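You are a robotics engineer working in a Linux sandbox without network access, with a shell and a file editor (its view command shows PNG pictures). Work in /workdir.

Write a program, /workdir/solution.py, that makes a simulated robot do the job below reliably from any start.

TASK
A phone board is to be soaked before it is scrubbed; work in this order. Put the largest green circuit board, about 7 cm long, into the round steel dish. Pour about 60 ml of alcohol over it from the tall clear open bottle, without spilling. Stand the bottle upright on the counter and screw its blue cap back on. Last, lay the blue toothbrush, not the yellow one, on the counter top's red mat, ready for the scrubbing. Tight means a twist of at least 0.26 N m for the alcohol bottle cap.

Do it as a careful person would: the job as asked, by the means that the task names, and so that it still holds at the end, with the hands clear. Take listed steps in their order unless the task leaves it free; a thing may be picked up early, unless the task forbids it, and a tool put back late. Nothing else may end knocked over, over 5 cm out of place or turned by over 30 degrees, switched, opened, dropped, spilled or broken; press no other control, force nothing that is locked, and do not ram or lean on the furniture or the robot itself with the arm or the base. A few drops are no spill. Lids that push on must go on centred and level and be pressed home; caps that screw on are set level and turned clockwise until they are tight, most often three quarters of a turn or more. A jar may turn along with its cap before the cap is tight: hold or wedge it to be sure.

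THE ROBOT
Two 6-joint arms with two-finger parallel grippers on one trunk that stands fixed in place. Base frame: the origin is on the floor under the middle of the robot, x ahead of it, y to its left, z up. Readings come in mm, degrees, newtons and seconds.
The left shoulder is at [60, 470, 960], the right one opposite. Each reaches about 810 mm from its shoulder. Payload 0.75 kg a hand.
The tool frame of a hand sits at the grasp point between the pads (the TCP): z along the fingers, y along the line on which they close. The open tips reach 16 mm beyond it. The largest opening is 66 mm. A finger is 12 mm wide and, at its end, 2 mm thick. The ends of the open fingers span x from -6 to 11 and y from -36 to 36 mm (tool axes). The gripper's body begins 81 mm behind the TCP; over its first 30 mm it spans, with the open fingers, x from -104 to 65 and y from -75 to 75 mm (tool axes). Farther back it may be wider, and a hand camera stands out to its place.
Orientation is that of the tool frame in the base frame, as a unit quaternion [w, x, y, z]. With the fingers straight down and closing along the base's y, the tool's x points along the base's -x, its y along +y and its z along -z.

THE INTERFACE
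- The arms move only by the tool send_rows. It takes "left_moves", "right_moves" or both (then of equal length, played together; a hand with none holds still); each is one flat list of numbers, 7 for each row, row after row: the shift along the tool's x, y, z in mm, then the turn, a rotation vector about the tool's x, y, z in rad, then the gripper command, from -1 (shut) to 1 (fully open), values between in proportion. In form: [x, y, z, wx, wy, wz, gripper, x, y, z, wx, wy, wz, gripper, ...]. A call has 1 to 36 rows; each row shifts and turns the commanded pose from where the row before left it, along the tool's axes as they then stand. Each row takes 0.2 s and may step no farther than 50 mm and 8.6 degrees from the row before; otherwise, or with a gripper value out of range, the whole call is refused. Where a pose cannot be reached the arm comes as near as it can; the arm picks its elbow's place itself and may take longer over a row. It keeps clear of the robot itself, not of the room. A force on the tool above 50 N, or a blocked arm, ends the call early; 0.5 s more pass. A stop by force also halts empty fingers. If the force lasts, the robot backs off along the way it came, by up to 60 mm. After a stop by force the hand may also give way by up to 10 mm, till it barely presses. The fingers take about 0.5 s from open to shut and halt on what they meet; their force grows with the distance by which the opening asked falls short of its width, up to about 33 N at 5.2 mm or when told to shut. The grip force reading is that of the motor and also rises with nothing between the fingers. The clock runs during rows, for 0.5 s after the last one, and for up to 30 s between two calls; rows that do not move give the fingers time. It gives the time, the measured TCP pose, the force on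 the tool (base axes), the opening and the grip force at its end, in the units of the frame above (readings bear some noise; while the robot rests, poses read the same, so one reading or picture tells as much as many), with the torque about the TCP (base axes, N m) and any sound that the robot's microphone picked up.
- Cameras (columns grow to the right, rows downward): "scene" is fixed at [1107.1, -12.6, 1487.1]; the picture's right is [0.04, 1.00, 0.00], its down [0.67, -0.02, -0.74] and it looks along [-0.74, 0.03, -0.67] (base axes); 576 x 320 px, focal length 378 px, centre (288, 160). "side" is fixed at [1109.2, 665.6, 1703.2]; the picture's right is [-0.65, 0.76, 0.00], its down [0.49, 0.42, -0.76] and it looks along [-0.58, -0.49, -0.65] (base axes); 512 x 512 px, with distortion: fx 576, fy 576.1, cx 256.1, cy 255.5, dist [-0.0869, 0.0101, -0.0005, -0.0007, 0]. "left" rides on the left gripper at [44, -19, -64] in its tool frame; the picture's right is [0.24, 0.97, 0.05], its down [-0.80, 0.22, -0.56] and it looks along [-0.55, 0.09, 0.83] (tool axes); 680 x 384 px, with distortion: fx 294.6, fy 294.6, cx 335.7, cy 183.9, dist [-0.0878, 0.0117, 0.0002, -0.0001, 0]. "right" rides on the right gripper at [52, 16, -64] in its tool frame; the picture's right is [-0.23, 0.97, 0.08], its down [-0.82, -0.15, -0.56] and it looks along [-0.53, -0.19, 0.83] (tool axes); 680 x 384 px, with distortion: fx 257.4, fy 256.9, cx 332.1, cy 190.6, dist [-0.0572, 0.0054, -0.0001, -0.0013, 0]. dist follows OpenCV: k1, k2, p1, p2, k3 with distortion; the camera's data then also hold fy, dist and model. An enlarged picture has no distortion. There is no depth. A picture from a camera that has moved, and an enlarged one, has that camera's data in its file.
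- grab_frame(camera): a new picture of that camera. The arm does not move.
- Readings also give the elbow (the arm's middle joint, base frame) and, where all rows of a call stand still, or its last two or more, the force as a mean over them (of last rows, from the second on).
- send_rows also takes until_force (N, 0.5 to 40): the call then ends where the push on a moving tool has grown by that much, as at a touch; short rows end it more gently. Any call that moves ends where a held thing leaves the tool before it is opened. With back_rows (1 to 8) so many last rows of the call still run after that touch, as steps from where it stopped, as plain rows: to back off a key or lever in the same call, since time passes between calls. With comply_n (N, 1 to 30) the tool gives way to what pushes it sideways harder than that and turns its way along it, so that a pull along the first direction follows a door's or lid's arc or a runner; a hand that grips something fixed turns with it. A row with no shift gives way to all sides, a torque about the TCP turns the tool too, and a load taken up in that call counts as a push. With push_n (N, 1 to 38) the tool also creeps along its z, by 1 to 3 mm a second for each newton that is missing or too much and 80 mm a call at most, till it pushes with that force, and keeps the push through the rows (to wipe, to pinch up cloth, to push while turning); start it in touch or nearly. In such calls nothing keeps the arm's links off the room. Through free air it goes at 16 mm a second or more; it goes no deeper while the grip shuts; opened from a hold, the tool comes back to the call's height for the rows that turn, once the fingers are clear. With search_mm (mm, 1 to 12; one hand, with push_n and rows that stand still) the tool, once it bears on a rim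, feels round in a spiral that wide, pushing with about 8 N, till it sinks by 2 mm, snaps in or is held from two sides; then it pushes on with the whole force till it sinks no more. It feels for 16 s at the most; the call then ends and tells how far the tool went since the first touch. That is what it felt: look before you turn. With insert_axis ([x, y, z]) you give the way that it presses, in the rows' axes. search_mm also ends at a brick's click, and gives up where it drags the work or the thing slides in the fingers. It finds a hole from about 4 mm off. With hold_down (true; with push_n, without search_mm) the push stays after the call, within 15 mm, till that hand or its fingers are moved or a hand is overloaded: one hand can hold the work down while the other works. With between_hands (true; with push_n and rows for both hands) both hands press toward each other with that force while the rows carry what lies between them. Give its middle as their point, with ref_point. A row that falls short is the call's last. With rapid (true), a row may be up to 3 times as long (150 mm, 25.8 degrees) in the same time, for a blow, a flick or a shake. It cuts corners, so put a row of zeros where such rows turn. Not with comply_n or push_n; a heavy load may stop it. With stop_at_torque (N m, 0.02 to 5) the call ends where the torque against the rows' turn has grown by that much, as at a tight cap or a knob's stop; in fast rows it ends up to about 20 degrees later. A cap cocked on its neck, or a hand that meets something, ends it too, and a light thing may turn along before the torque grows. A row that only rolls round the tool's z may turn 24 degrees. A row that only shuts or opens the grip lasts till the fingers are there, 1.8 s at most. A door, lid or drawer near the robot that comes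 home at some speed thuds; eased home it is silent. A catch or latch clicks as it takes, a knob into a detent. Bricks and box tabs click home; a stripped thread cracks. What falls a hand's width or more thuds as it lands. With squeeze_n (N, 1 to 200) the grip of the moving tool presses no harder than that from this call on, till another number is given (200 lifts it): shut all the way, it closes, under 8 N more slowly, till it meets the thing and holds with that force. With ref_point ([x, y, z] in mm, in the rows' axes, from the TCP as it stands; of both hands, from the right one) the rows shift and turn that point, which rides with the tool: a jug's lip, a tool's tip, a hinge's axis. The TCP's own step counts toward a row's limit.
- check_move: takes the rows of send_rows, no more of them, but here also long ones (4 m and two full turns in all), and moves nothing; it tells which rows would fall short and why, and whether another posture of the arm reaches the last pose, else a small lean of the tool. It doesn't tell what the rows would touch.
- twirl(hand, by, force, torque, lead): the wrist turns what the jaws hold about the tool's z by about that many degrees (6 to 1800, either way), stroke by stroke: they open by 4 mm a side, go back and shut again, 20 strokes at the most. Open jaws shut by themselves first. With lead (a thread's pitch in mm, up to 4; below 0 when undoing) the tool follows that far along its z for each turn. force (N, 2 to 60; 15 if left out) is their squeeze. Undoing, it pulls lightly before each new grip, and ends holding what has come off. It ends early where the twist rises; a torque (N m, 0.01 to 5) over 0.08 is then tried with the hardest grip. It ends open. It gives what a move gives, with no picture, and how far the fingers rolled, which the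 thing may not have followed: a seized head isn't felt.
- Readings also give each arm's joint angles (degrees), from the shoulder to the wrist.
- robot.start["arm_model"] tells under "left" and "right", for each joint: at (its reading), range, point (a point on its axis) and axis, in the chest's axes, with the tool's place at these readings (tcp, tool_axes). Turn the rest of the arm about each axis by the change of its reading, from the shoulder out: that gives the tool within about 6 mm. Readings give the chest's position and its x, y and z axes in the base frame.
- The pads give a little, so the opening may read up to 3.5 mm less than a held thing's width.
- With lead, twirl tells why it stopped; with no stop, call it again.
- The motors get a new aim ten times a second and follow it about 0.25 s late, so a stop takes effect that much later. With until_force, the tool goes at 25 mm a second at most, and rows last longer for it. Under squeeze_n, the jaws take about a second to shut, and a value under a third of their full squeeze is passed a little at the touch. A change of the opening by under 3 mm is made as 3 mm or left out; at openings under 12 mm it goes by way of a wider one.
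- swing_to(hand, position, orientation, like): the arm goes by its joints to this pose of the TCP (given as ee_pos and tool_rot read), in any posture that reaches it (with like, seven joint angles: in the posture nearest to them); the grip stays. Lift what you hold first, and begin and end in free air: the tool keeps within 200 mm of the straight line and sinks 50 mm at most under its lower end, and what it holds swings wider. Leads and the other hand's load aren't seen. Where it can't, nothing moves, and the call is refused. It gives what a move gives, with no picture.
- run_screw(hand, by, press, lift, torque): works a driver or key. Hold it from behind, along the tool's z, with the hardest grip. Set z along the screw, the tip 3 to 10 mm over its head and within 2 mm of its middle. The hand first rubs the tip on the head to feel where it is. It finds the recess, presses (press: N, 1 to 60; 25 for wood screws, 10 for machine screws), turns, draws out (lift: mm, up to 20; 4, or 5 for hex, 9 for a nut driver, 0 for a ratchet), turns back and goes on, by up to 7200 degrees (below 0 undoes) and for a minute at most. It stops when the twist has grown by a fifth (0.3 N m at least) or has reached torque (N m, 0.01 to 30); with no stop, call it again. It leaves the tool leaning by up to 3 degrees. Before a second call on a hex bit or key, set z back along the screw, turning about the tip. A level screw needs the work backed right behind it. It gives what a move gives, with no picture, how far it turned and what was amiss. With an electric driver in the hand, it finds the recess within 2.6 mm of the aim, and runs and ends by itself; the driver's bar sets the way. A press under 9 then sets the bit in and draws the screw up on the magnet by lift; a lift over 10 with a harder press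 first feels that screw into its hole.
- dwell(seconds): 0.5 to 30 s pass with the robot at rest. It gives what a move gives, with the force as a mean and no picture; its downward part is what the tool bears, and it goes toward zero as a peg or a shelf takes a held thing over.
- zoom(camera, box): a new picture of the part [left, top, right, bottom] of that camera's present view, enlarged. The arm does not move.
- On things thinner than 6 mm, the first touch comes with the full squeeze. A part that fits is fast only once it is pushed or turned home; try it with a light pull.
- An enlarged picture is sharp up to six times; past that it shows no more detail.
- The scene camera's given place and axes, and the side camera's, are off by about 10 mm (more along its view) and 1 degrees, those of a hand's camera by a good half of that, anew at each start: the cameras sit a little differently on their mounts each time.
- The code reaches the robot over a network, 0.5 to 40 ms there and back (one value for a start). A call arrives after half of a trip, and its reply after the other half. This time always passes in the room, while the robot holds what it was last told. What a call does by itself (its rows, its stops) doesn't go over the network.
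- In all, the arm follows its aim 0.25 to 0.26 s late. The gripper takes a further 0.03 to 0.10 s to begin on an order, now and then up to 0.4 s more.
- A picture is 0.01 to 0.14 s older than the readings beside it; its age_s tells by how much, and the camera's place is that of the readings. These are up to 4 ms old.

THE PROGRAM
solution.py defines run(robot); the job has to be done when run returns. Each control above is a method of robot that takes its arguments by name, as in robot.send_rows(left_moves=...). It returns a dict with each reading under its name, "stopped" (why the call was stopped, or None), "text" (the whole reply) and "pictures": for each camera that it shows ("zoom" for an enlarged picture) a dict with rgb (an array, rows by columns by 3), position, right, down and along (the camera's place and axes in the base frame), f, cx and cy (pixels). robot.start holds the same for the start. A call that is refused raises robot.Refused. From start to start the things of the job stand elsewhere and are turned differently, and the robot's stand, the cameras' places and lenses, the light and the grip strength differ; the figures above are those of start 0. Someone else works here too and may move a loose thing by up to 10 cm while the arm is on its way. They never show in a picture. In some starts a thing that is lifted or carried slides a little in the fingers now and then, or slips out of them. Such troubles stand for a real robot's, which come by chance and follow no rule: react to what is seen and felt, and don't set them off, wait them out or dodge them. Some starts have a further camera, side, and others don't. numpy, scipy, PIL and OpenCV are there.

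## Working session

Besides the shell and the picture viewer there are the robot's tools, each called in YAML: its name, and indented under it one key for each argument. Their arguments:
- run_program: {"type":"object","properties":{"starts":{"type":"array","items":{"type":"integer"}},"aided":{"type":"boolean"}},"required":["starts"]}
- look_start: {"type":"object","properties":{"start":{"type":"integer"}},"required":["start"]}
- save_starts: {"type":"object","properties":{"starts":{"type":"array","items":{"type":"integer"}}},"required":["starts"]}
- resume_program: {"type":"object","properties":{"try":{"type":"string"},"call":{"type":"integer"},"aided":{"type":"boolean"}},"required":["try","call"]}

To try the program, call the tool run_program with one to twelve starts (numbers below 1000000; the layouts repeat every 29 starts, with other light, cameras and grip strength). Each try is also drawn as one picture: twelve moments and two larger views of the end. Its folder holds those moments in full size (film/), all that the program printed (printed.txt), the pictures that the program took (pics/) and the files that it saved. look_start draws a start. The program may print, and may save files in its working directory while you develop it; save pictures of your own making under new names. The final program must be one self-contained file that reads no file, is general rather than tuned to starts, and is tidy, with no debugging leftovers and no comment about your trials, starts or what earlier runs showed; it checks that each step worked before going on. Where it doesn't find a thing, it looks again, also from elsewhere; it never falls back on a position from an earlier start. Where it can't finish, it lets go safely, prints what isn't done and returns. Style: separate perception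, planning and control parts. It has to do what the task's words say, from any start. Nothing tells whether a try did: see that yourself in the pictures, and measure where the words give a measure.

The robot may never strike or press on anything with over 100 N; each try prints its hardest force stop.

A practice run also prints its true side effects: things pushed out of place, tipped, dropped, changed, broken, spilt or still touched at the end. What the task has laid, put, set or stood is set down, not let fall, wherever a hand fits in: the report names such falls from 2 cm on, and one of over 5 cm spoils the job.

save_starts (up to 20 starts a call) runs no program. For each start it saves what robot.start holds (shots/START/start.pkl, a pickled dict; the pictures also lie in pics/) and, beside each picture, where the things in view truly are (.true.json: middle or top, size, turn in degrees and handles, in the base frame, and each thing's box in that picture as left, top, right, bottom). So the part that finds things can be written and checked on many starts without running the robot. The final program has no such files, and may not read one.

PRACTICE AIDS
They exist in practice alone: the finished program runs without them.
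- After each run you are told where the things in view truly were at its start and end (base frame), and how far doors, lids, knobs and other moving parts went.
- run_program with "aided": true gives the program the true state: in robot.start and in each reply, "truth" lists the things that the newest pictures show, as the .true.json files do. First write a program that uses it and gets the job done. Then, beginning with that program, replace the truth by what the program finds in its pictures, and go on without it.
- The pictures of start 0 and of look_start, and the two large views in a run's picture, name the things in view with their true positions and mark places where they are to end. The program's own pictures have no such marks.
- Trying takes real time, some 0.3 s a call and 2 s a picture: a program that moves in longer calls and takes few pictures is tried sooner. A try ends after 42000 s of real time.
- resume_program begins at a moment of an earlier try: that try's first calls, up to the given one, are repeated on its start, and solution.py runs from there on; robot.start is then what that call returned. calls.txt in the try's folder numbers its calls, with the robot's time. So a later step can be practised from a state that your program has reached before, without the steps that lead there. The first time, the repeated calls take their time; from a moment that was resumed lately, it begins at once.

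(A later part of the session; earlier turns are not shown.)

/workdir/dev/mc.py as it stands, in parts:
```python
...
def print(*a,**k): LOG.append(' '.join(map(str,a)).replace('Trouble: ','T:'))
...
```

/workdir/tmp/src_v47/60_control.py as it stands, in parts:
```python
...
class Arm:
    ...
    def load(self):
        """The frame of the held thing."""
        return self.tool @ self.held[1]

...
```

View /workdir/runs/049_start507/film.png

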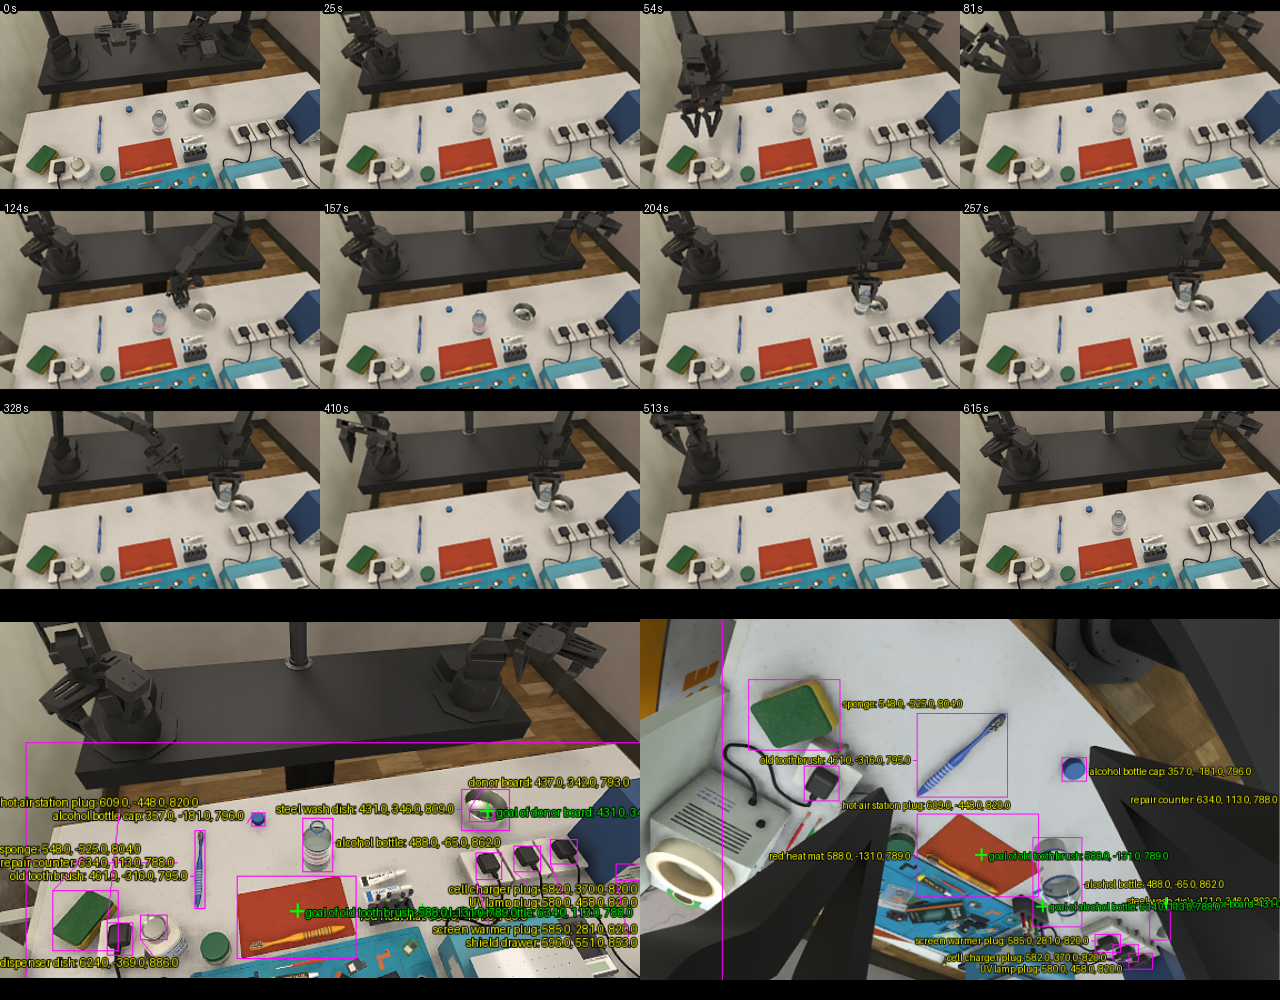

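```bash
cd /workdir && cat src/70_job.py
```

```text
class Worker:
    """The skills of both arms together: looking, reaching, taking hold and putting down."""

    def __init__(self, robot):
        self.robot = robot
        self.arms = self.left, self.right = [Arm(robot, hand) for hand in HANDS]
        self.left.other, self.right.other = self.right, self.left
        self.scene = Scene()
        self.plan = Planner(self.scene)
        self.surveys = 0
        self.origins = {}       # where each thing was last taken from
        self.mislaid = set()    # things that have to be looked for
        self.trusted = set()    # things that a search found in place after all

    # ---- looking ---------------------------------------------------------------------

    def survey(self):
        """Look at the counter from all round, calibrate the arms and find the things."""
        views, rise = [], 15 * self.surveys * UP
        self.surveys += 1
        for arm in self.arms:
            arm.swing(rest_posture(arm))
        for arm in self.arms:
            for place in SURVEY:
                q = arm.nominal.solve(shifted(mirrored(arm.hand, *place), rise), arm.q)
                if q is not None:
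                    arm.follow([q], 44, 7.8)
                    views.append(arm.look())
            arm.follow([rest_posture(arm)], 44, 7.8)
        models, points, miss = calibrate(self.robot.start, views)
        note("calibrated", miss, len(points))
        if miss > 0.8:
            raise Trouble("the arms' pictures don't agree")
        for view in views:
            arm = self.arms[HANDS.index(view.hand)]
            arm.model = models[arm.hand]
            view.frame, view.blockers = arm.model.camera(view.q), arm.blockers(view.q, view.gap)[:4]
        self.scene = read_scene(views, points)
        self.plan = Planner(self.scene)
        for name in sorted(LEAST_MATCH.keys() - self.scene.things.keys()):
            self.seek(name)

    def seek(self, name):
        """Look for a thing from several sides: near where it was, then all over the counter."""
        free = [arm for arm in self.arms if not arm.held]
        if not free:
            raise Trouble(f"no hand is free to look for the {name}")
        self.go_to_rest(*[arm for arm in self.arms if not arm.holds("bottle")])
        before = self.scene.things.get(name)
        found = None
        if before is not None:
            with suppress(Trouble):
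                found = self.seek_near(name, before, free)
        if found is None:
            views = []
            for arm in free:
                self.go_to_rest(*free)
                for q in self.plan.round_trip(arm):
                    self.go(arm, q)
                    views.append(arm.look())
            found = locate(name, views, self.scene.counter)
        if found is None:
            raise Trouble(f"the {name} is nowhere to be seen")
        self.scene.things[name] = found
        self.mislaid.discard(name)
        self.trusted.discard(name)
        if before is not None and max(apart(found, before)) < 6:
            self.trusted.add(name)
        self.go_to_rest(*free)

    def seek_near(self, name, before, arms):
        near, views, found = before[:3, 3], [], None
        arm = min(arms, key=lambda arm: norm(arm.model.shoulder - near))
        while found is None and len(views) < 3:
            avoid = [heading(near - view.eye) for view in views]
            self.go(arm, self.plan.vantage(arm, near, 62, 340, avoid))
            views.append(arm.look())
            if len(views) > 1:
                found = locate(name, views, self.scene.counter, near, 150)
        return confirm(name, views, before) if found is None else found

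    def recheck(self, arm, name, view=None):
        """Look again at a thing and correct its place; returns the small correction as a frame."""
        before = self.scene.things[name]
        found = confirm(name, [view or arm.look()], before)
        if found is None and name in self.trusted:
            found = before
        if found is None or max(apart(found, before)) > 11:
            self.mislaid.add(name)
            raise Trouble(f"the {name} isn't where it was")
        self.scene.things[name] = found
        return found @ inverse(before)

    def watch(self, arm, name, dip, distance):
        """A picture from some way off that shows a thing in its known place."""
        self.go(arm, self.plan.vantage(arm, self.scene.things[name][:3, 3], dip, distance))
        arm.open_to(WIDEST_GAP)
        view = arm.look()
        self.recheck(arm, name, view)
        return view

    @staticmethod
    def check_load(arm, view=None):
        """See how the held thing sits in the fingers, by their own camera or in another view."""
        found = in_fingers(arm.held[0], [view or arm.look(at_load=True)], arm.load, arm.tool)
        if found is not None:
            arm.held = arm.held[0], inverse(arm.tool) @ found

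    # ---- moving and handling ---------------------------------------------------------

    def go(self, arm, q):
        if np.abs(q - arm.goal).max() > 0.05:
            arm.travel(self.plan.route(arm, q), *((24, 6) if arm.held else (38, 7.5)))

    def go_to_rest(self, *arms):
        for arm in arms:
            self.go(arm, self.plan.waiting(arm))
            if not arm.held:
                arm.open_to(WIDEST_GAP)

    def come_to(self, arm, name, choice):
        """Go to where a chosen approach to a thing begins; returns the pose in which it ends."""
        if choice.q is None:
            raise Trouble(f"the {arm.hand} hand can't get at the {name}")
        self.go(arm, choice.q)
        return self.recheck(arm, name) @ choice.tool

    def holder(self, name):
        return next((arm for arm in self.arms if arm.holds(name)), None)

    def take_hold(self, arm, name):
        self.trusted.discard(name)
        arm.take_hold(name, self.scene.things[name])
        self.origins[name] = self.scene.things.pop(name)

    def pick_up(self, arm, name):
        """Take the board, the cap or the brush from above."""
        arm.open_to(HANDLING[name].look_gap)
        tool = self.come_to(arm, name, self.plan.pick(arm, name))
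        arm.open_to(HANDLING[name].take_gap)
        arm.line(shifted(tool, 22 * UP))
        if name != "board":
            tool = self.recheck(arm, name) @ tool
        if name == "cap":
            arm.creep(tool, 0.9)
        else:
            arm.creep(shifted(tool, 5 * UP), 1.1)
            arm.touch_down(tool)
        self.take_hold(arm, name)
        arm.line(shifted(arm.tool, 25 * UP), mm=8)

    def grip_bottle(self, arm, choice):
        arm.open_to(WIDEST_GAP)
        tool = self.come_to(arm, "bottle", choice)
        arm.line(shifted(tool, -44 * unit(tool[:3, 2] * [1, 1, 0])))
        arm.creep(self.recheck(arm, "bottle") @ tool, 2.5)
        self.take_hold(arm, "bottle")

    def carry_bottle(self, arm, frame):
        """Carry the upright bottle to a frame, making up for what it slides in the fingers."""
        path = self.plan.carry(arm, arm.goal, arm.grasp, frame)
        if path is None:
            raise Trouble("there is no free way for the bottle")
        arm.follow(path, 12, 4)
        self.check_load(arm)
        arm.line(frame @ arm.grasp)

    def put_down(self, arm, frame):
        """Set the held thing down at a frame on the counter."""
        hover = shifted(frame, HANDLING[arm.held[0]].hover * UP)
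        if arm.holds("bottle"):
            self.carry_bottle(arm, hover)
        else:
            self.go(arm, posture_for(arm, hover @ arm.grasp))
        arm.creep(shifted(frame, 7 * UP) @ arm.grasp, 3)
        arm.touch_down(frame @ arm.grasp)
        self.let_go(arm, self.scene.counter)

    def let_go(self, arm, z):
        """Open the fingers on a thing that rests at height z, and draw the hand back."""
        name = arm.held[0]
        self.scene.things[name] = levelled(arm.load, z)
        arm.open_to(HANDLING[name].free_gap)
        self.draw_back(arm)

    def draw_back(self, arm):
        """Bring a hand into free air: back from round the bottle, or else upward."""
        aside = norm((self.scene.things.get("bottle", pose()) - arm.tool)[:2, 3])
        if lean_of(arm.tool) < 125 and aside < 66:
            arm.open_to(WIDEST_GAP)
            arm.line(backed_off(arm.tool, 72 - aside), mm=10)
        elif arm.tool[2, 3] < self.scene.counter + 190:
            arm.follow(lifting(arm, 45), 10, 4)
        arm.regain_aim()

    # ---- after a Trouble -------------------------------------------------------------

    def free_hands(self):
        """Take stock of what the hands still hold and bring them into free air."""
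        for arm in (self.right, self.left):
            arm.read(arm.call(self.robot.dwell, seconds=1))
            if arm.lost_load:
                self.mislaid.add(arm.held[0])
                self.let_go(arm, self.scene.counter)
            elif not arm.holds("bottle"):
                if not arm.held and arm.grip == -1:
                    arm.open_to(min(arm.gap + 12, WIDEST_GAP))
                self.draw_back(arm)
            elif lean_of(arm.load) > 25:
                arm.line(levelled(arm.load, self.scene.counter + 60) @ arm.grasp)

    def recover(self):
        if self.scene.ground:
            self.free_hands()
            for name in sorted(self.mislaid - {"board"}):
                self.seek(name)

    def give_up(self):
        """Put what the hands hold back where it was, and draw them clear."""
        if not self.scene.ground:
            return
        with suppress(Trouble):
            self.free_hands()
        for arm in (self.right, self.left):
            with suppress(Trouble):
                if arm.held and arm.held[0] in self.scene.things:
                    self.let_go(arm, self.scene.counter)
                elif arm.held:
                    self.put_down(arm, self.origins[arm.held[0]])
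                self.go_to_rest(arm)


# ======================================================================================
# The job
# ======================================================================================

# In ml. The first part of the dose shows how the bottle pours, so that the rest comes out right;
# it leaves a level that is still plain to see.
DOSE, FIRST_PART, LEAST_DOSE, PLAIN_LEVEL = 60.0, (15.0, 38.0), 54.0, 94.0
# The twist to be read in N m, which has the wrist's friction in it, and the least turn of a
# cap that has run down its thread.
CAP_TWIST, LEAST_CAP_TURN = 0.52, 190.0
CAP_SEAT = 9.0
ATTEMPTS = 8


class Job(Worker):
    """The steps of the job. Each checks its result and can be begun anew after a Trouble."""

    def __init__(self, robot):
        super().__init__(robot)
        self.full = self.volume = None
        self.lag, self.swept, self.poor_sights = LIP_LAG, [], []
        self.cap_turn, self.cap_jams = 0.0, 0

    def attempt(self, step):
        """Try a step, several times if need be; tells whether it got done."""
        note("step", step.__name__, self)
        self.trusted.clear()
        for count in range(ATTEMPTS):
            try:
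                if count:
                    self.recover()
                step()
                return True
            except (Trouble, ValueError, LookupError, cv2.error) as trouble:
                note("TROUBLE", str(trouble), type(trouble).__name__)
                print(f"Trouble: {trouble}.")
        return False

    # ---- board -----------------------------------------------------------------------

    def put_board_in_dish(self):
        arm = self.holder("board")
        if arm is None:
            if "board" in self.origins and self.board_is_in(self.left):
                return
            if "board" in self.mislaid:
                self.seek("board")
            arm = min(self.arms, key=lambda arm: self.plan.pick(arm, "board"))
            self.go_to_rest(arm.other)
            self.pick_up(arm, "board")
        tool = self.come_to(arm, "dish", self.plan.place(arm, "board", arm.grasp))
        arm.creep(shifted(tool, DISH_HEIGHT * UP), 2)
        arm.line(self.recheck(arm, "dish") @ tool, mm=5, free=False)
        note("lowered", (arm.tool - tool)[:3, 3], lean_of(arm.load), arm)
        if arm.tool[2, 3] > tool[2, 3] + 8:
            raise Trouble("the board doesn't go into the dish")
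        self.mislaid.add("board")
        self.let_go(arm, self.scene.counter)
        if not self.board_is_in(arm):
            raise Trouble("the board isn't in the dish")

    def board_is_in(self, arm):
        self.go_to_rest(arm.other)
        view = self.watch(arm, "dish", 72, 250)
        note("in dish", view)
        inside = board_in_dish(view, self.scene.things["dish"])
        if inside:
            del self.scene.things["board"]
        return inside

    # ---- alcohol ---------------------------------------------------------------------

    def pour_alcohol(self):
        if self.full and self.full - self.volume >= LEAST_DOSE:
            return
        arm = self.holder("bottle") or self.take_bottle(to_pour=True)
        frames = self.bring_to_dish(arm)
        if self.full is None:
            self.volume = self.full = self.measure(arm, *LEVEL_RANGE)
            if self.full is None:
                raise Trouble("the level in the bottle can't be seen")
        first_part = np.clip(self.full - PLAIN_LEVEL, *FIRST_PART)
        for _ in range(4):
            dose = DOSE if self.volume < self.full else first_part
            tilts = self.tip(arm, frames, self.full - dose)
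            before, self.volume = self.volume, volume_after(self.volume, tilts, self.lag)
            seen = self.measure(arm, self.volume - 35, before + 3)
            note("POURED", before, self.volume, seen, max(tilts), self.lag, lambda: tilts)
            if seen is not None:
                # Too little can be made up for and too much can't, so a rise counts by half.
                shown = lag_shown(before, tilts, seen)
                self.volume, self.lag = seen, min(shown, (shown + self.lag) / 2)
            if self.full - self.volume >= LEAST_DOSE:
                print(f"Poured {self.full - self.volume:.0f} ml.")
                return
        raise Trouble(f"only {self.full - self.volume:.0f} ml are poured")

    def take_bottle(self, to_pour):
        self.go_to_rest(*self.arms)
        spots, choices = self.plan.capping_spots(self.left), {self.right: NO_WAY}
        for arm in (self.right, self.left):
            if not arm.held and min(choices.values()).cost > 25:
                choices[arm] = self.plan.take_bottle(arm, spots, to_pour)
        arm = min(choices, key=choices.get)
        if choices[arm] == NO_WAY:
            if to_pour:
                self.move_bottle()
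            raise Trouble("neither hand could work with the bottle where it stood")
        self.grip_bottle(arm, choices[arm])
        return arm

    def move_bottle(self):
        self.plan.shunned.append(self.scene.things["bottle"][:3, 3])
        self.take_bottle(to_pour=False)
        self.stand_bottle()

    def bring_to_dish(self, arm):
        """Hold the bottle upright beside the dish; returns its frames by tilt for the pour."""
        self.go_to_rest(arm.other)
        self.check_load(arm)
        _, frames = self.plan.pour(arm, arm.goal, arm.grasp)
        if frames is None:
            self.stand_bottle()
            raise Trouble("the bottle has to be taken anew to reach the dish")
        self.carry_bottle(arm, frames(0))
        self.swept = arm.path([frames(tilt) @ arm.grasp for tilt in range(0, 97, 8)])[::2]
        self.post_lookout(arm)
        return frames

    def post_lookout(self, arm):
        """Bring the other hand to where it sees both the bottle in this one and the dish."""
        self.go(arm.other, self.plan.vantage(
            arm.other, apply(arm.load, 70 * UP), 52, 250, self.poor_sights, self.swept,
            apply(self.scene.things["dish"], DISH_HEIGHT * UP)))

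    def measure(self, arm, least, most):
        """The millilitres in the bottle that this arm holds upright, seen by the other; or None."""
        for count in range(3):
            if count:
                self.post_lookout(arm)
            view = arm.other.zoom(apply(arm.load, 1.15 * SKINS["bottle"]))
            note("level", view, arm.load)
            volume = volume_seen(view, arm.load)
            if volume is not None and least < volume < most:
                return volume
            self.poor_sights.append(heading(arm.load[:3, 3] - view.eye))
        return None

    def tip(self, arm, frames, rest):
        """Pour down to a rest and right the bottle again; returns the rows' tilts."""
        way_in, way_out = dose_tilts(self.volume, rest, self.lag)
        tilt = 0

        def turn_to(goal):
            tilts = np.linspace(tilt, goal, int(abs(goal - tilt) / 6) + 2)[1:]
            arm.line(*[frames(t) @ arm.grasp for t in tilts])
            self.check_load(arm)
            return goal

        def settle():
            if max(apart(arm.load, frames(tilt))) > 3:
                arm.line(frames(tilt) @ arm.grasp, mm=5, degrees=2)

        def rows(tilts):
            arm.play([arm.path([frames(t) @ arm.grasp])[-1] for t in tilts])
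            return tilts[-1]

        try:
            for goal in (30, way_in[0] - 2):
                tilt = turn_to(goal)
                view = arm.other.look()
                self.recheck(arm.other, "dish", view)
                self.check_load(arm, view)
                settle()
            tilt = rows(way_in)
            error = lean_of(arm.load) - tilt
            note("top", tilt, lean_of(arm.load), arm)
            tilt = rows(way_out)
        finally:
            tilt = turn_to(0)
            settle()
        return np.add([*way_in, *way_in[-1:] * PAUSE_ROWS, *way_out], error)

    def stand_bottle(self):
        arm = self.holder("bottle")
        if arm:
            self.go_to_rest(arm.other)
            self.check_load(arm)
            frame = self.plan.stand(arm, arm.goal, arm.grasp, self.plan.capping_spots(self.left))
            self.put_down(arm, self.origins["bottle"] if frame is None else frame)
            self.recheck(arm, "bottle")

    # ---- cap -------------------------------------------------------------------------

    def screw_cap_on(self):
        holder, capper = self.left, self.right
        if self.scene.on_counter("cap") or not (holder.held and self.scene.on_counter("bottle")):
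            self.get_ready_to_cap(holder, capper)
        if capper.held and not any(self.seat_cap(capper) for _ in range(3)):
            self.leave_bottle(holder)
            self.put_down(capper, self.origins["cap"])
            raise Trouble("the cap doesn't go onto the neck")
        if not any(self.turn_cap(capper) for _ in range(2)):
            holder.squeeze_hard()
            raise Trouble("the cap doesn't get tight")
        self.leave_bottle(holder)

    def leave_bottle(self, holder):
        self.go_to_rest(holder.other)
        if holder.held:
            self.let_go(holder, self.scene.counter)
        self.go_to_rest(holder)

    def get_ready_to_cap(self, holder, capper):
        """Take the cap in one hand and the standing bottle in the other, moving it if need be."""
        if not self.scene.on_counter("bottle"):
            self.stand_bottle()
        self.leave_bottle(holder)
        if self.plan.capping_cost(holder) == np.inf:
            if capper.held:
                self.put_down(capper, self.origins["cap"])
            self.move_bottle()
        if self.scene.on_counter("cap"):
            self.go_to_rest(holder)
            self.pick_up(capper, "cap")
        if not self.plan.reaches_neck(capper):
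            self.move_bottle()
        self.go_to_rest(capper)
        self.grip_bottle(holder, self.plan.steady(holder))
        self.scene.things["bottle"] = levelled(holder.load, self.scene.counter)

    def seat_cap(self, arm):
        """Set the cap on the neck and let go of it; tells whether it went on.

        It fits too closely to be set on straight. So its lowered edge is drawn against the
        neck, which centres it, and then it is tipped level.
        """
        bottle = self.scene.things["bottle"]

        def over(height, tilt=0, slide=0):
            return capping(arm.model.shoulder, bottle, arm.held[1][:3, 3], height, tilt, slide)

        self.go(arm, posture_for(arm, over(HANDLING["cap"].hover)))
        arm.squeeze_hard()
        self.check_load(arm)
        arm.creep(over(13), 4)
        bottle = centre_on_neck(arm.look(), bottle)
        arm.line(over(9), over(6, 18, 3))
        arm.creep(over(-2.5, 18, 3), 2.5)
        arm.line(over(-3, 18, -3), mm=1.5, free=False)
        arm.line(over(-3.5, 8, -3), over(-5, 0, -2), mm=1.5, degrees=2, free=False)
        arm.line(over(-7), mm=2, free=False)
        note("hooked", (arm.tool - over(0))[:3, 3], arm)
        if arm.tool[2, 3] < over(-3)[2, 3]:
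            arm.touch_down(over(-CAP_SEAT), 4)
            note("seated", (arm.tool - over(0))[:3, 3], arm)
            if arm.tool[2, 3] + cap_rise(arm.look(at_load=True), arm.load) < over(-5)[2, 3]:
                self.scene.things["cap"], self.cap_turn = levelled(arm.load, arm.load[2, 3]), 0.0
                arm.open_to(HANDLING["cap"].free_gap)
                return True
        self.draw_back(arm)
        return False

    def turn_cap(self, arm):
        """Grip the seated cap anew and turn it by one stroke; tells whether it ended tight."""
        lip_at_cap = shifted(self.scene.things["cap"], -BOTTLE_HEIGHT * UP)
        tool = capping(arm.model.shoulder, lip_at_cap, CAP_IN_TOOL, 0)
        note("regrip", (arm.tool - tool)[:3, 3], apart(arm.tool, tool)[1], arm)
        if max(apart(arm.tool, tool)) > 3:
            arm.open_to(HANDLING["cap"].take_gap)
            self.go(arm, posture_for(arm, shifted(tool, 30 * UP)))
            self.check_cap(arm)
            arm.creep(tool)
        arm.shut_on("cap")
        arm.squeeze_hard()
        wound = arm.q[5]
        tight = any(arm.screw_home(CAP_TWIST) for _ in range(3))
        self.cap_turn += arm.q[5] - wound
        note("turned", tight, self.cap_turn, arm)
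        if tight and self.cap_turn < LEAST_CAP_TURN and self.cap_jams < 2:
            arm.roll(wound - arm.q[5] - 10, 24)
            tight, self.cap_turn, self.cap_jams = False, 0.0, self.cap_jams + 1
        arm.open_to(HANDLING["cap"].take_gap)
        self.draw_back(arm)
        self.check_cap(arm)
        return tight

    def check_cap(self, arm):
        cap = self.scene.things["cap"]
        if not cap_on_neck(arm.look(at_load=True), cap):
            self.scene.things["cap"] = levelled(cap, self.scene.counter)
            self.mislaid.add("cap")
            raise Trouble("the cap isn't on the bottle")

    # ---- brush -----------------------------------------------------------------------

    def lay_brush_on_mat(self):
        arm = self.right
        if not arm.held:
            if "brush" in self.origins and self.brush_is_on_mat(arm):
                return
            self.pick_up(arm, "brush")
        choice = self.plan.place(arm, "brush", arm.grasp)
        if choice.q is None:
            self.put_down(arm, self.origins["brush"])
            raise Trouble("the mat is out of reach")
        self.go(arm, choice.q)
        if mat_share(arm.look(), levelled(choice.tool @ arm.held[1], self.scene.counter)) < 0.6:
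            self.mislaid.add("mat")
            raise Trouble("the mat was moved")
        arm.creep(shifted(choice.tool, 8 * UP), 3)
        arm.touch_down(choice.tool)
        self.let_go(arm, self.scene.counter + MAT_THICKNESS)
        if not self.brush_is_on_mat(arm):
            self.mislaid.add("mat")
            raise Trouble("the brush isn't on the mat")

    def brush_is_on_mat(self, arm):
        view = self.watch(arm, "brush", 62, 300)
        note("on mat", view)
        self.go_to_rest(arm)
        return mat_share(view, self.scene.things["brush"]) > 0.85


def run(robot):
    job = Job(robot)
    steps = [(job.survey, "find the things"),
             (job.put_board_in_dish, "put the board into the dish"),
             (job.pour_alcohol, "pour the alcohol over it"),
             (job.stand_bottle, "stand the bottle on the counter"),
             (job.screw_cap_on, "screw its cap on"),
             (job.lay_brush_on_mat, "lay the blue toothbrush on the mat")]
    for index, (step, _) in enumerate(steps):
        if not job.attempt(step):
            job.give_up()
            print("Not done: " + "; ".join(aim for _, aim in steps[index:]) + ".")
            return
    print("Done.")
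```

```bash
cd /workdir && ls runs/049_start507 runs/049_start507/film; ls runs/049_start507/pics | grep png | tr '\n' ' '; cat tmp/q1.py; cut -c1-150 runs/049_start507/calls.txt | sed -n 60,200p
```

```text
runs/049_start507:
calls.txt
film
film.png
pics
printed.txt
solution.py

runs/049_start507/film:
00_0s.png
01_25s.png
02_54s.png
03_81s.png
04_124s.png
05_157s.png
06_204s.png
07_257s.png
08_328s.png
09_410s.png
10_513s.png
11_615s.png
000_left.png 000_right.png 000_scene.png 000_side.png 005_left.png 007_left.png 010_left.png 012_left.png 015_left.png 017_left.png 020_left.png 022_left.png 025_left.png 027_left.png 030_left.png 032_left.png 036_right.png 039_right.png 041_right.png 044_right.png 046_right.png 049_right.png 051_right.png 054_right.png 056_right.png 059_right.png 061_right.png 063_right.png 069_left.png 085_left.png 090_left.png 097_left.png 102_left.png 104_left.png 109_left.png 113_left.png 116_zoom.png 119_zoom.png 121_zoom.png 126_left.png 128_left.png 131_zoom.png 134_zoom.png 136_zoom.png 141_left.png 143_left.png 146_zoom.png 147_zoom.png 150_zoom.png 152_left.png 153_right.png 155_left.png 161_right.png 163_right.png 165_right.png 169_right.png 171_right.png 173_right.png 175_right.png 178_right.png 180_right.png 182_right.png 184_right.png 186_right.png 189_right.png 191_right.png 193_right.png 199_right.png 201_right.png 203_right.png 206_right.png 209_right.png 211_right.png 213_right.png 215_right.png 217_right.png 219_right.png 222_right.png 224_right.png 226_right.png 228_right.png 230_right.png 236_right.png 238_right.png 240_right.png 244_right.png 246_right.png 248_right.png 250_right.png 252_right.png 254_right.png 256_right.png 259_right.png 261_right.png 263_right.png 265_right.png 267_right.png 273_right.png 275_right.png 277_right.png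 280_right.png 282_right.png 284_right.png 286_right.png 289_right.png 291_right.png 293_right.png 295_right.png 297_right.png 299_right.png 301_right.png 303_right.png 309_right.png 311_right.png 313_right.png 317_right.png 319_right.png 321_right.png 323_right.png 325_right.png 327_right.png 329_right.png 331_right.png 333_right.png 336_right.png 338_right.png 340_right.png 346_left.png exec(open('/workdir/dev/lv.py').read())
run=sys.argv[1]; a,b=int(sys.argv[2]),int(sys.argv[3])
st,log=pickle.load(open(f'runs/{run}/log.pkl','rb'))
N=pickle.load(open(f'runs/{run}/notes.pkl','rb'))
sent={n[1]:n[2:] for n in N if n[0]=='sent'}
for i in range(a,b+1):
    n,k,r=log[i-1]
    if n=='grab_frame': print(i,'grab'); continue
    if isinstance(r,str): print(i,r); continue
    h='right' if 'right_moves' in k or k.get('hand')=='right' else 'left'
    print(i,n,h,len(k.get(h+'_moves',[]))//7,np.array(r[h+'_ee_pos']),np.array(r[h+'_ft_force']),np.array(r[h+'_joint angles'])[ArmModel.MOVING],r[h+'_finger_gap'],'|',' / '.join(l for l in r['text'].split('\n') if not l.startswith(('left','right','chest','truth','t:')))[:300])
    if i in sent: print('     ',*sent[i])
60 124.3 s send_rows
61 125.6 s send_rows
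62 126.9 s send_rows
63 128.2 s send_rows
64 129.1 s send_rows
65 131.2 s send_rows
66 133.2 s send_rows
67 136.1 s send_rows
68 136.1 s grab_frame
69 137.7 s send_rows
70 139.2 s send_rows
71 140.7 s send_rows
72 140.7 s grab_frame
73 143.7 s send_rows
74 144.8 s send_rows
75 146.9 s send_rows
76 149.1 s send_rows
77 150.6 s send_rows
78 150.6 s grab_frame
79 156.6 s send_rows
80 165.2 s send_rows
81 165.3 s grab_frame
82 167.0 s send_rows
83 167.0 s grab_frame
84 168.6 s send_rows
85 170.1 s send_rows
86 171.6 s send_rows
87 173.5 s send_rows
88 173.5 s grab_frame
89 182.0 s send_rows
90 182.9 s send_rows
91 182.9 s grab_frame
92 184.5 s send_rows
93 190.0 s send_rows
94 190.0 s zoom
95 192.5 s send_rows
96 192.5 s zoom
97 195.1 s send_rows
98 195.1 s zoom
99 196.7 s dwell
100 198.2 s dwell
101 203.6 s send_rows
102 203.6 s grab_frame
103 205.5 s send_rows
104 205.5 s grab_frame
105 207.1 s send_rows
106 211.4 s send_rows
107 211.4 s zoom
108 215.7 s send_rows
109 215.7 s zoom
110 220.1 s send_rows
111 220.1 s zoom
112 221.7 s dwell
113 223.2 s dwell
114 227.3 s send_rows
115 227.4 s grab_frame
116 229.3 s send_rows
117 229.3 s grab_frame
118 231.3 s send_rows
119 237.8 s send_rows
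120 237.8 s zoom
121 238.0 s zoom
122 241.8 s send_rows
123 241.8 s zoom
124 244.8 s send_rows
125 244.8 s grab_frame
126 245.1 s grab_frame
127 248.3 s send_rows
128 248.3 s grab_frame
129 250.1 s dwell
130 251.6 s dwell
131 256.6 s send_rows
132 262.1 s send_rows
133 262.1 s grab_frame
134 264.8 s send_rows
135 264.8 s grab_frame
136 267.8 s send_rows
137 267.8 s grab_frame
138 273.2 s send_rows
139 277.8 s send_rows
140 277.8 s grab_frame
141 280.3 s send_rows
142 280.3 s grab_frame
143 283.6 s send_rows
144 283.6 s grab_frame
145 286.2 s send_rows
146 286.2 s grab_frame
147 289.3 s send_rows
148 289.4 s grab_frame
149 292.7 s send_rows
150 292.7 s grab_frame
151 296.3 s send_rows
152 296.3 s grab_frame
153 300.6 s send_rows
154 300.6 s grab_frame
155 304.0 s send_rows
156 304.0 s grab_frame
157 308.9 s send_rows
158 308.9 s grab_frame
159 311.1 s send_rows
160 311.1 s grab_frame
161 313.2 s send_rows
162 313.2 s grab_frame
163 315.1 s dwell
164 316.6 s dwell
165 322.6 s send_rows
166 328.1 s send_rows
167 328.1 s grab_frame
168 330.8 s send_rows
169 330.8 s grab_frame
170 333.7 s send_rows
171 333.7 s grab_frame
172 339.2 s send_rows
173 343.7 s send_rows
174 343.7 s grab_frame
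175 346.3 s send_rows
176 346.3 s grab_frame
177 349.6 s send_rows
178 349.6 s grab_frame
179 352.2 s send_rows
180 352.2 s grab_frame
181 355.3 s send_rows
182 355.3 s grab_frame
183 358.7 s send_rows
184 358.7 s grab_frame
185 362.2 s send_rows
186 362.2 s grab_frame
187 366.6 s send_rows
188 366.6 s grab_frame
189 369.9 s send_rows
190 369.9 s grab_frame
191 374.9 s send_rows
192 374.9 s grab_frame
193 377.1 s send_rows
194 377.1 s grab_frame
195 379.2 s send_rows
196 379.2 s grab_frame
197 381.1 s dwell
198 382.6 s dwell
199 388.5 s send_rows
200 394.0 s send_rows
```

```bash
cd /workdir && python - <<'E'
from PIL import Image, ImageDraw
import json
names="097_left 102_left 104_left 109_left 113_left 116_zoom 119_zoom 121_zoom 126_left 128_left 131_zoom 134_zoom 136_zoom 141_left 143_left 146_zoom 147_zoom 150_zoom 152_left 153_right 155_left 161_right 163_right 165_right".split()
W,H=400,260
M=Image.new('RGB',(W*4,H*6))
for i,n in enumerate(names):
    im=Image.open(f'runs/049_start507/pics/{n}.png').convert('RGB'); im.thumbnail((W,H)); ImageDraw.Draw(im).text((3,3),n,fill=(255,255,0))
    M.paste(im,(i%4*W,i//4*H))
    j=json.load(open(f'runs/049_start507/pics/{n}.json')); print(n,j.get('position'))
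M.save('tmp/m.png')
E
```

```text
097_left [501.4, 212.9, 1032.1]
102_left [346.3, -15.2, 839.5]
104_left [371.3, -25.5, 828.8]
109_left [412.5, -41.7, 827.4]
113_left [356.8, 250.3, 854.9]
116_zoom [491.9, 41.3, 1056.6]
119_zoom [338.5, 52.9, 1149.8]
121_zoom [491.1, 41.0, 1060.1]
126_left [356.8, 250.0, 854.8]
128_left [356.8, 250.0, 854.8]
131_zoom [291.6, 89.0, 1159.0]
134_zoom [494.1, 33.7, 1154.3]
136_zoom [292.4, 88.9, 1158.2]
141_left [356.8, 249.9, 854.8]
143_left [356.8, 249.9, 854.8]
146_zoom [89.8, 142.7, 1109.5]
147_zoom [89.8, 142.8, 1109.6]
150_zoom [432.3, 29.2, 1131.5]
152_left [348.9, 244.7, 897.8]
153_right [432.3, 29.2, 1131.5]
155_left [350.3, 252.9, 874.0]
161_right [413.1, -15.3, 1092.1]
163_right [299.3, 101.5, 1093.2]
165_right [498.6, -14.9, 1094.6]
```

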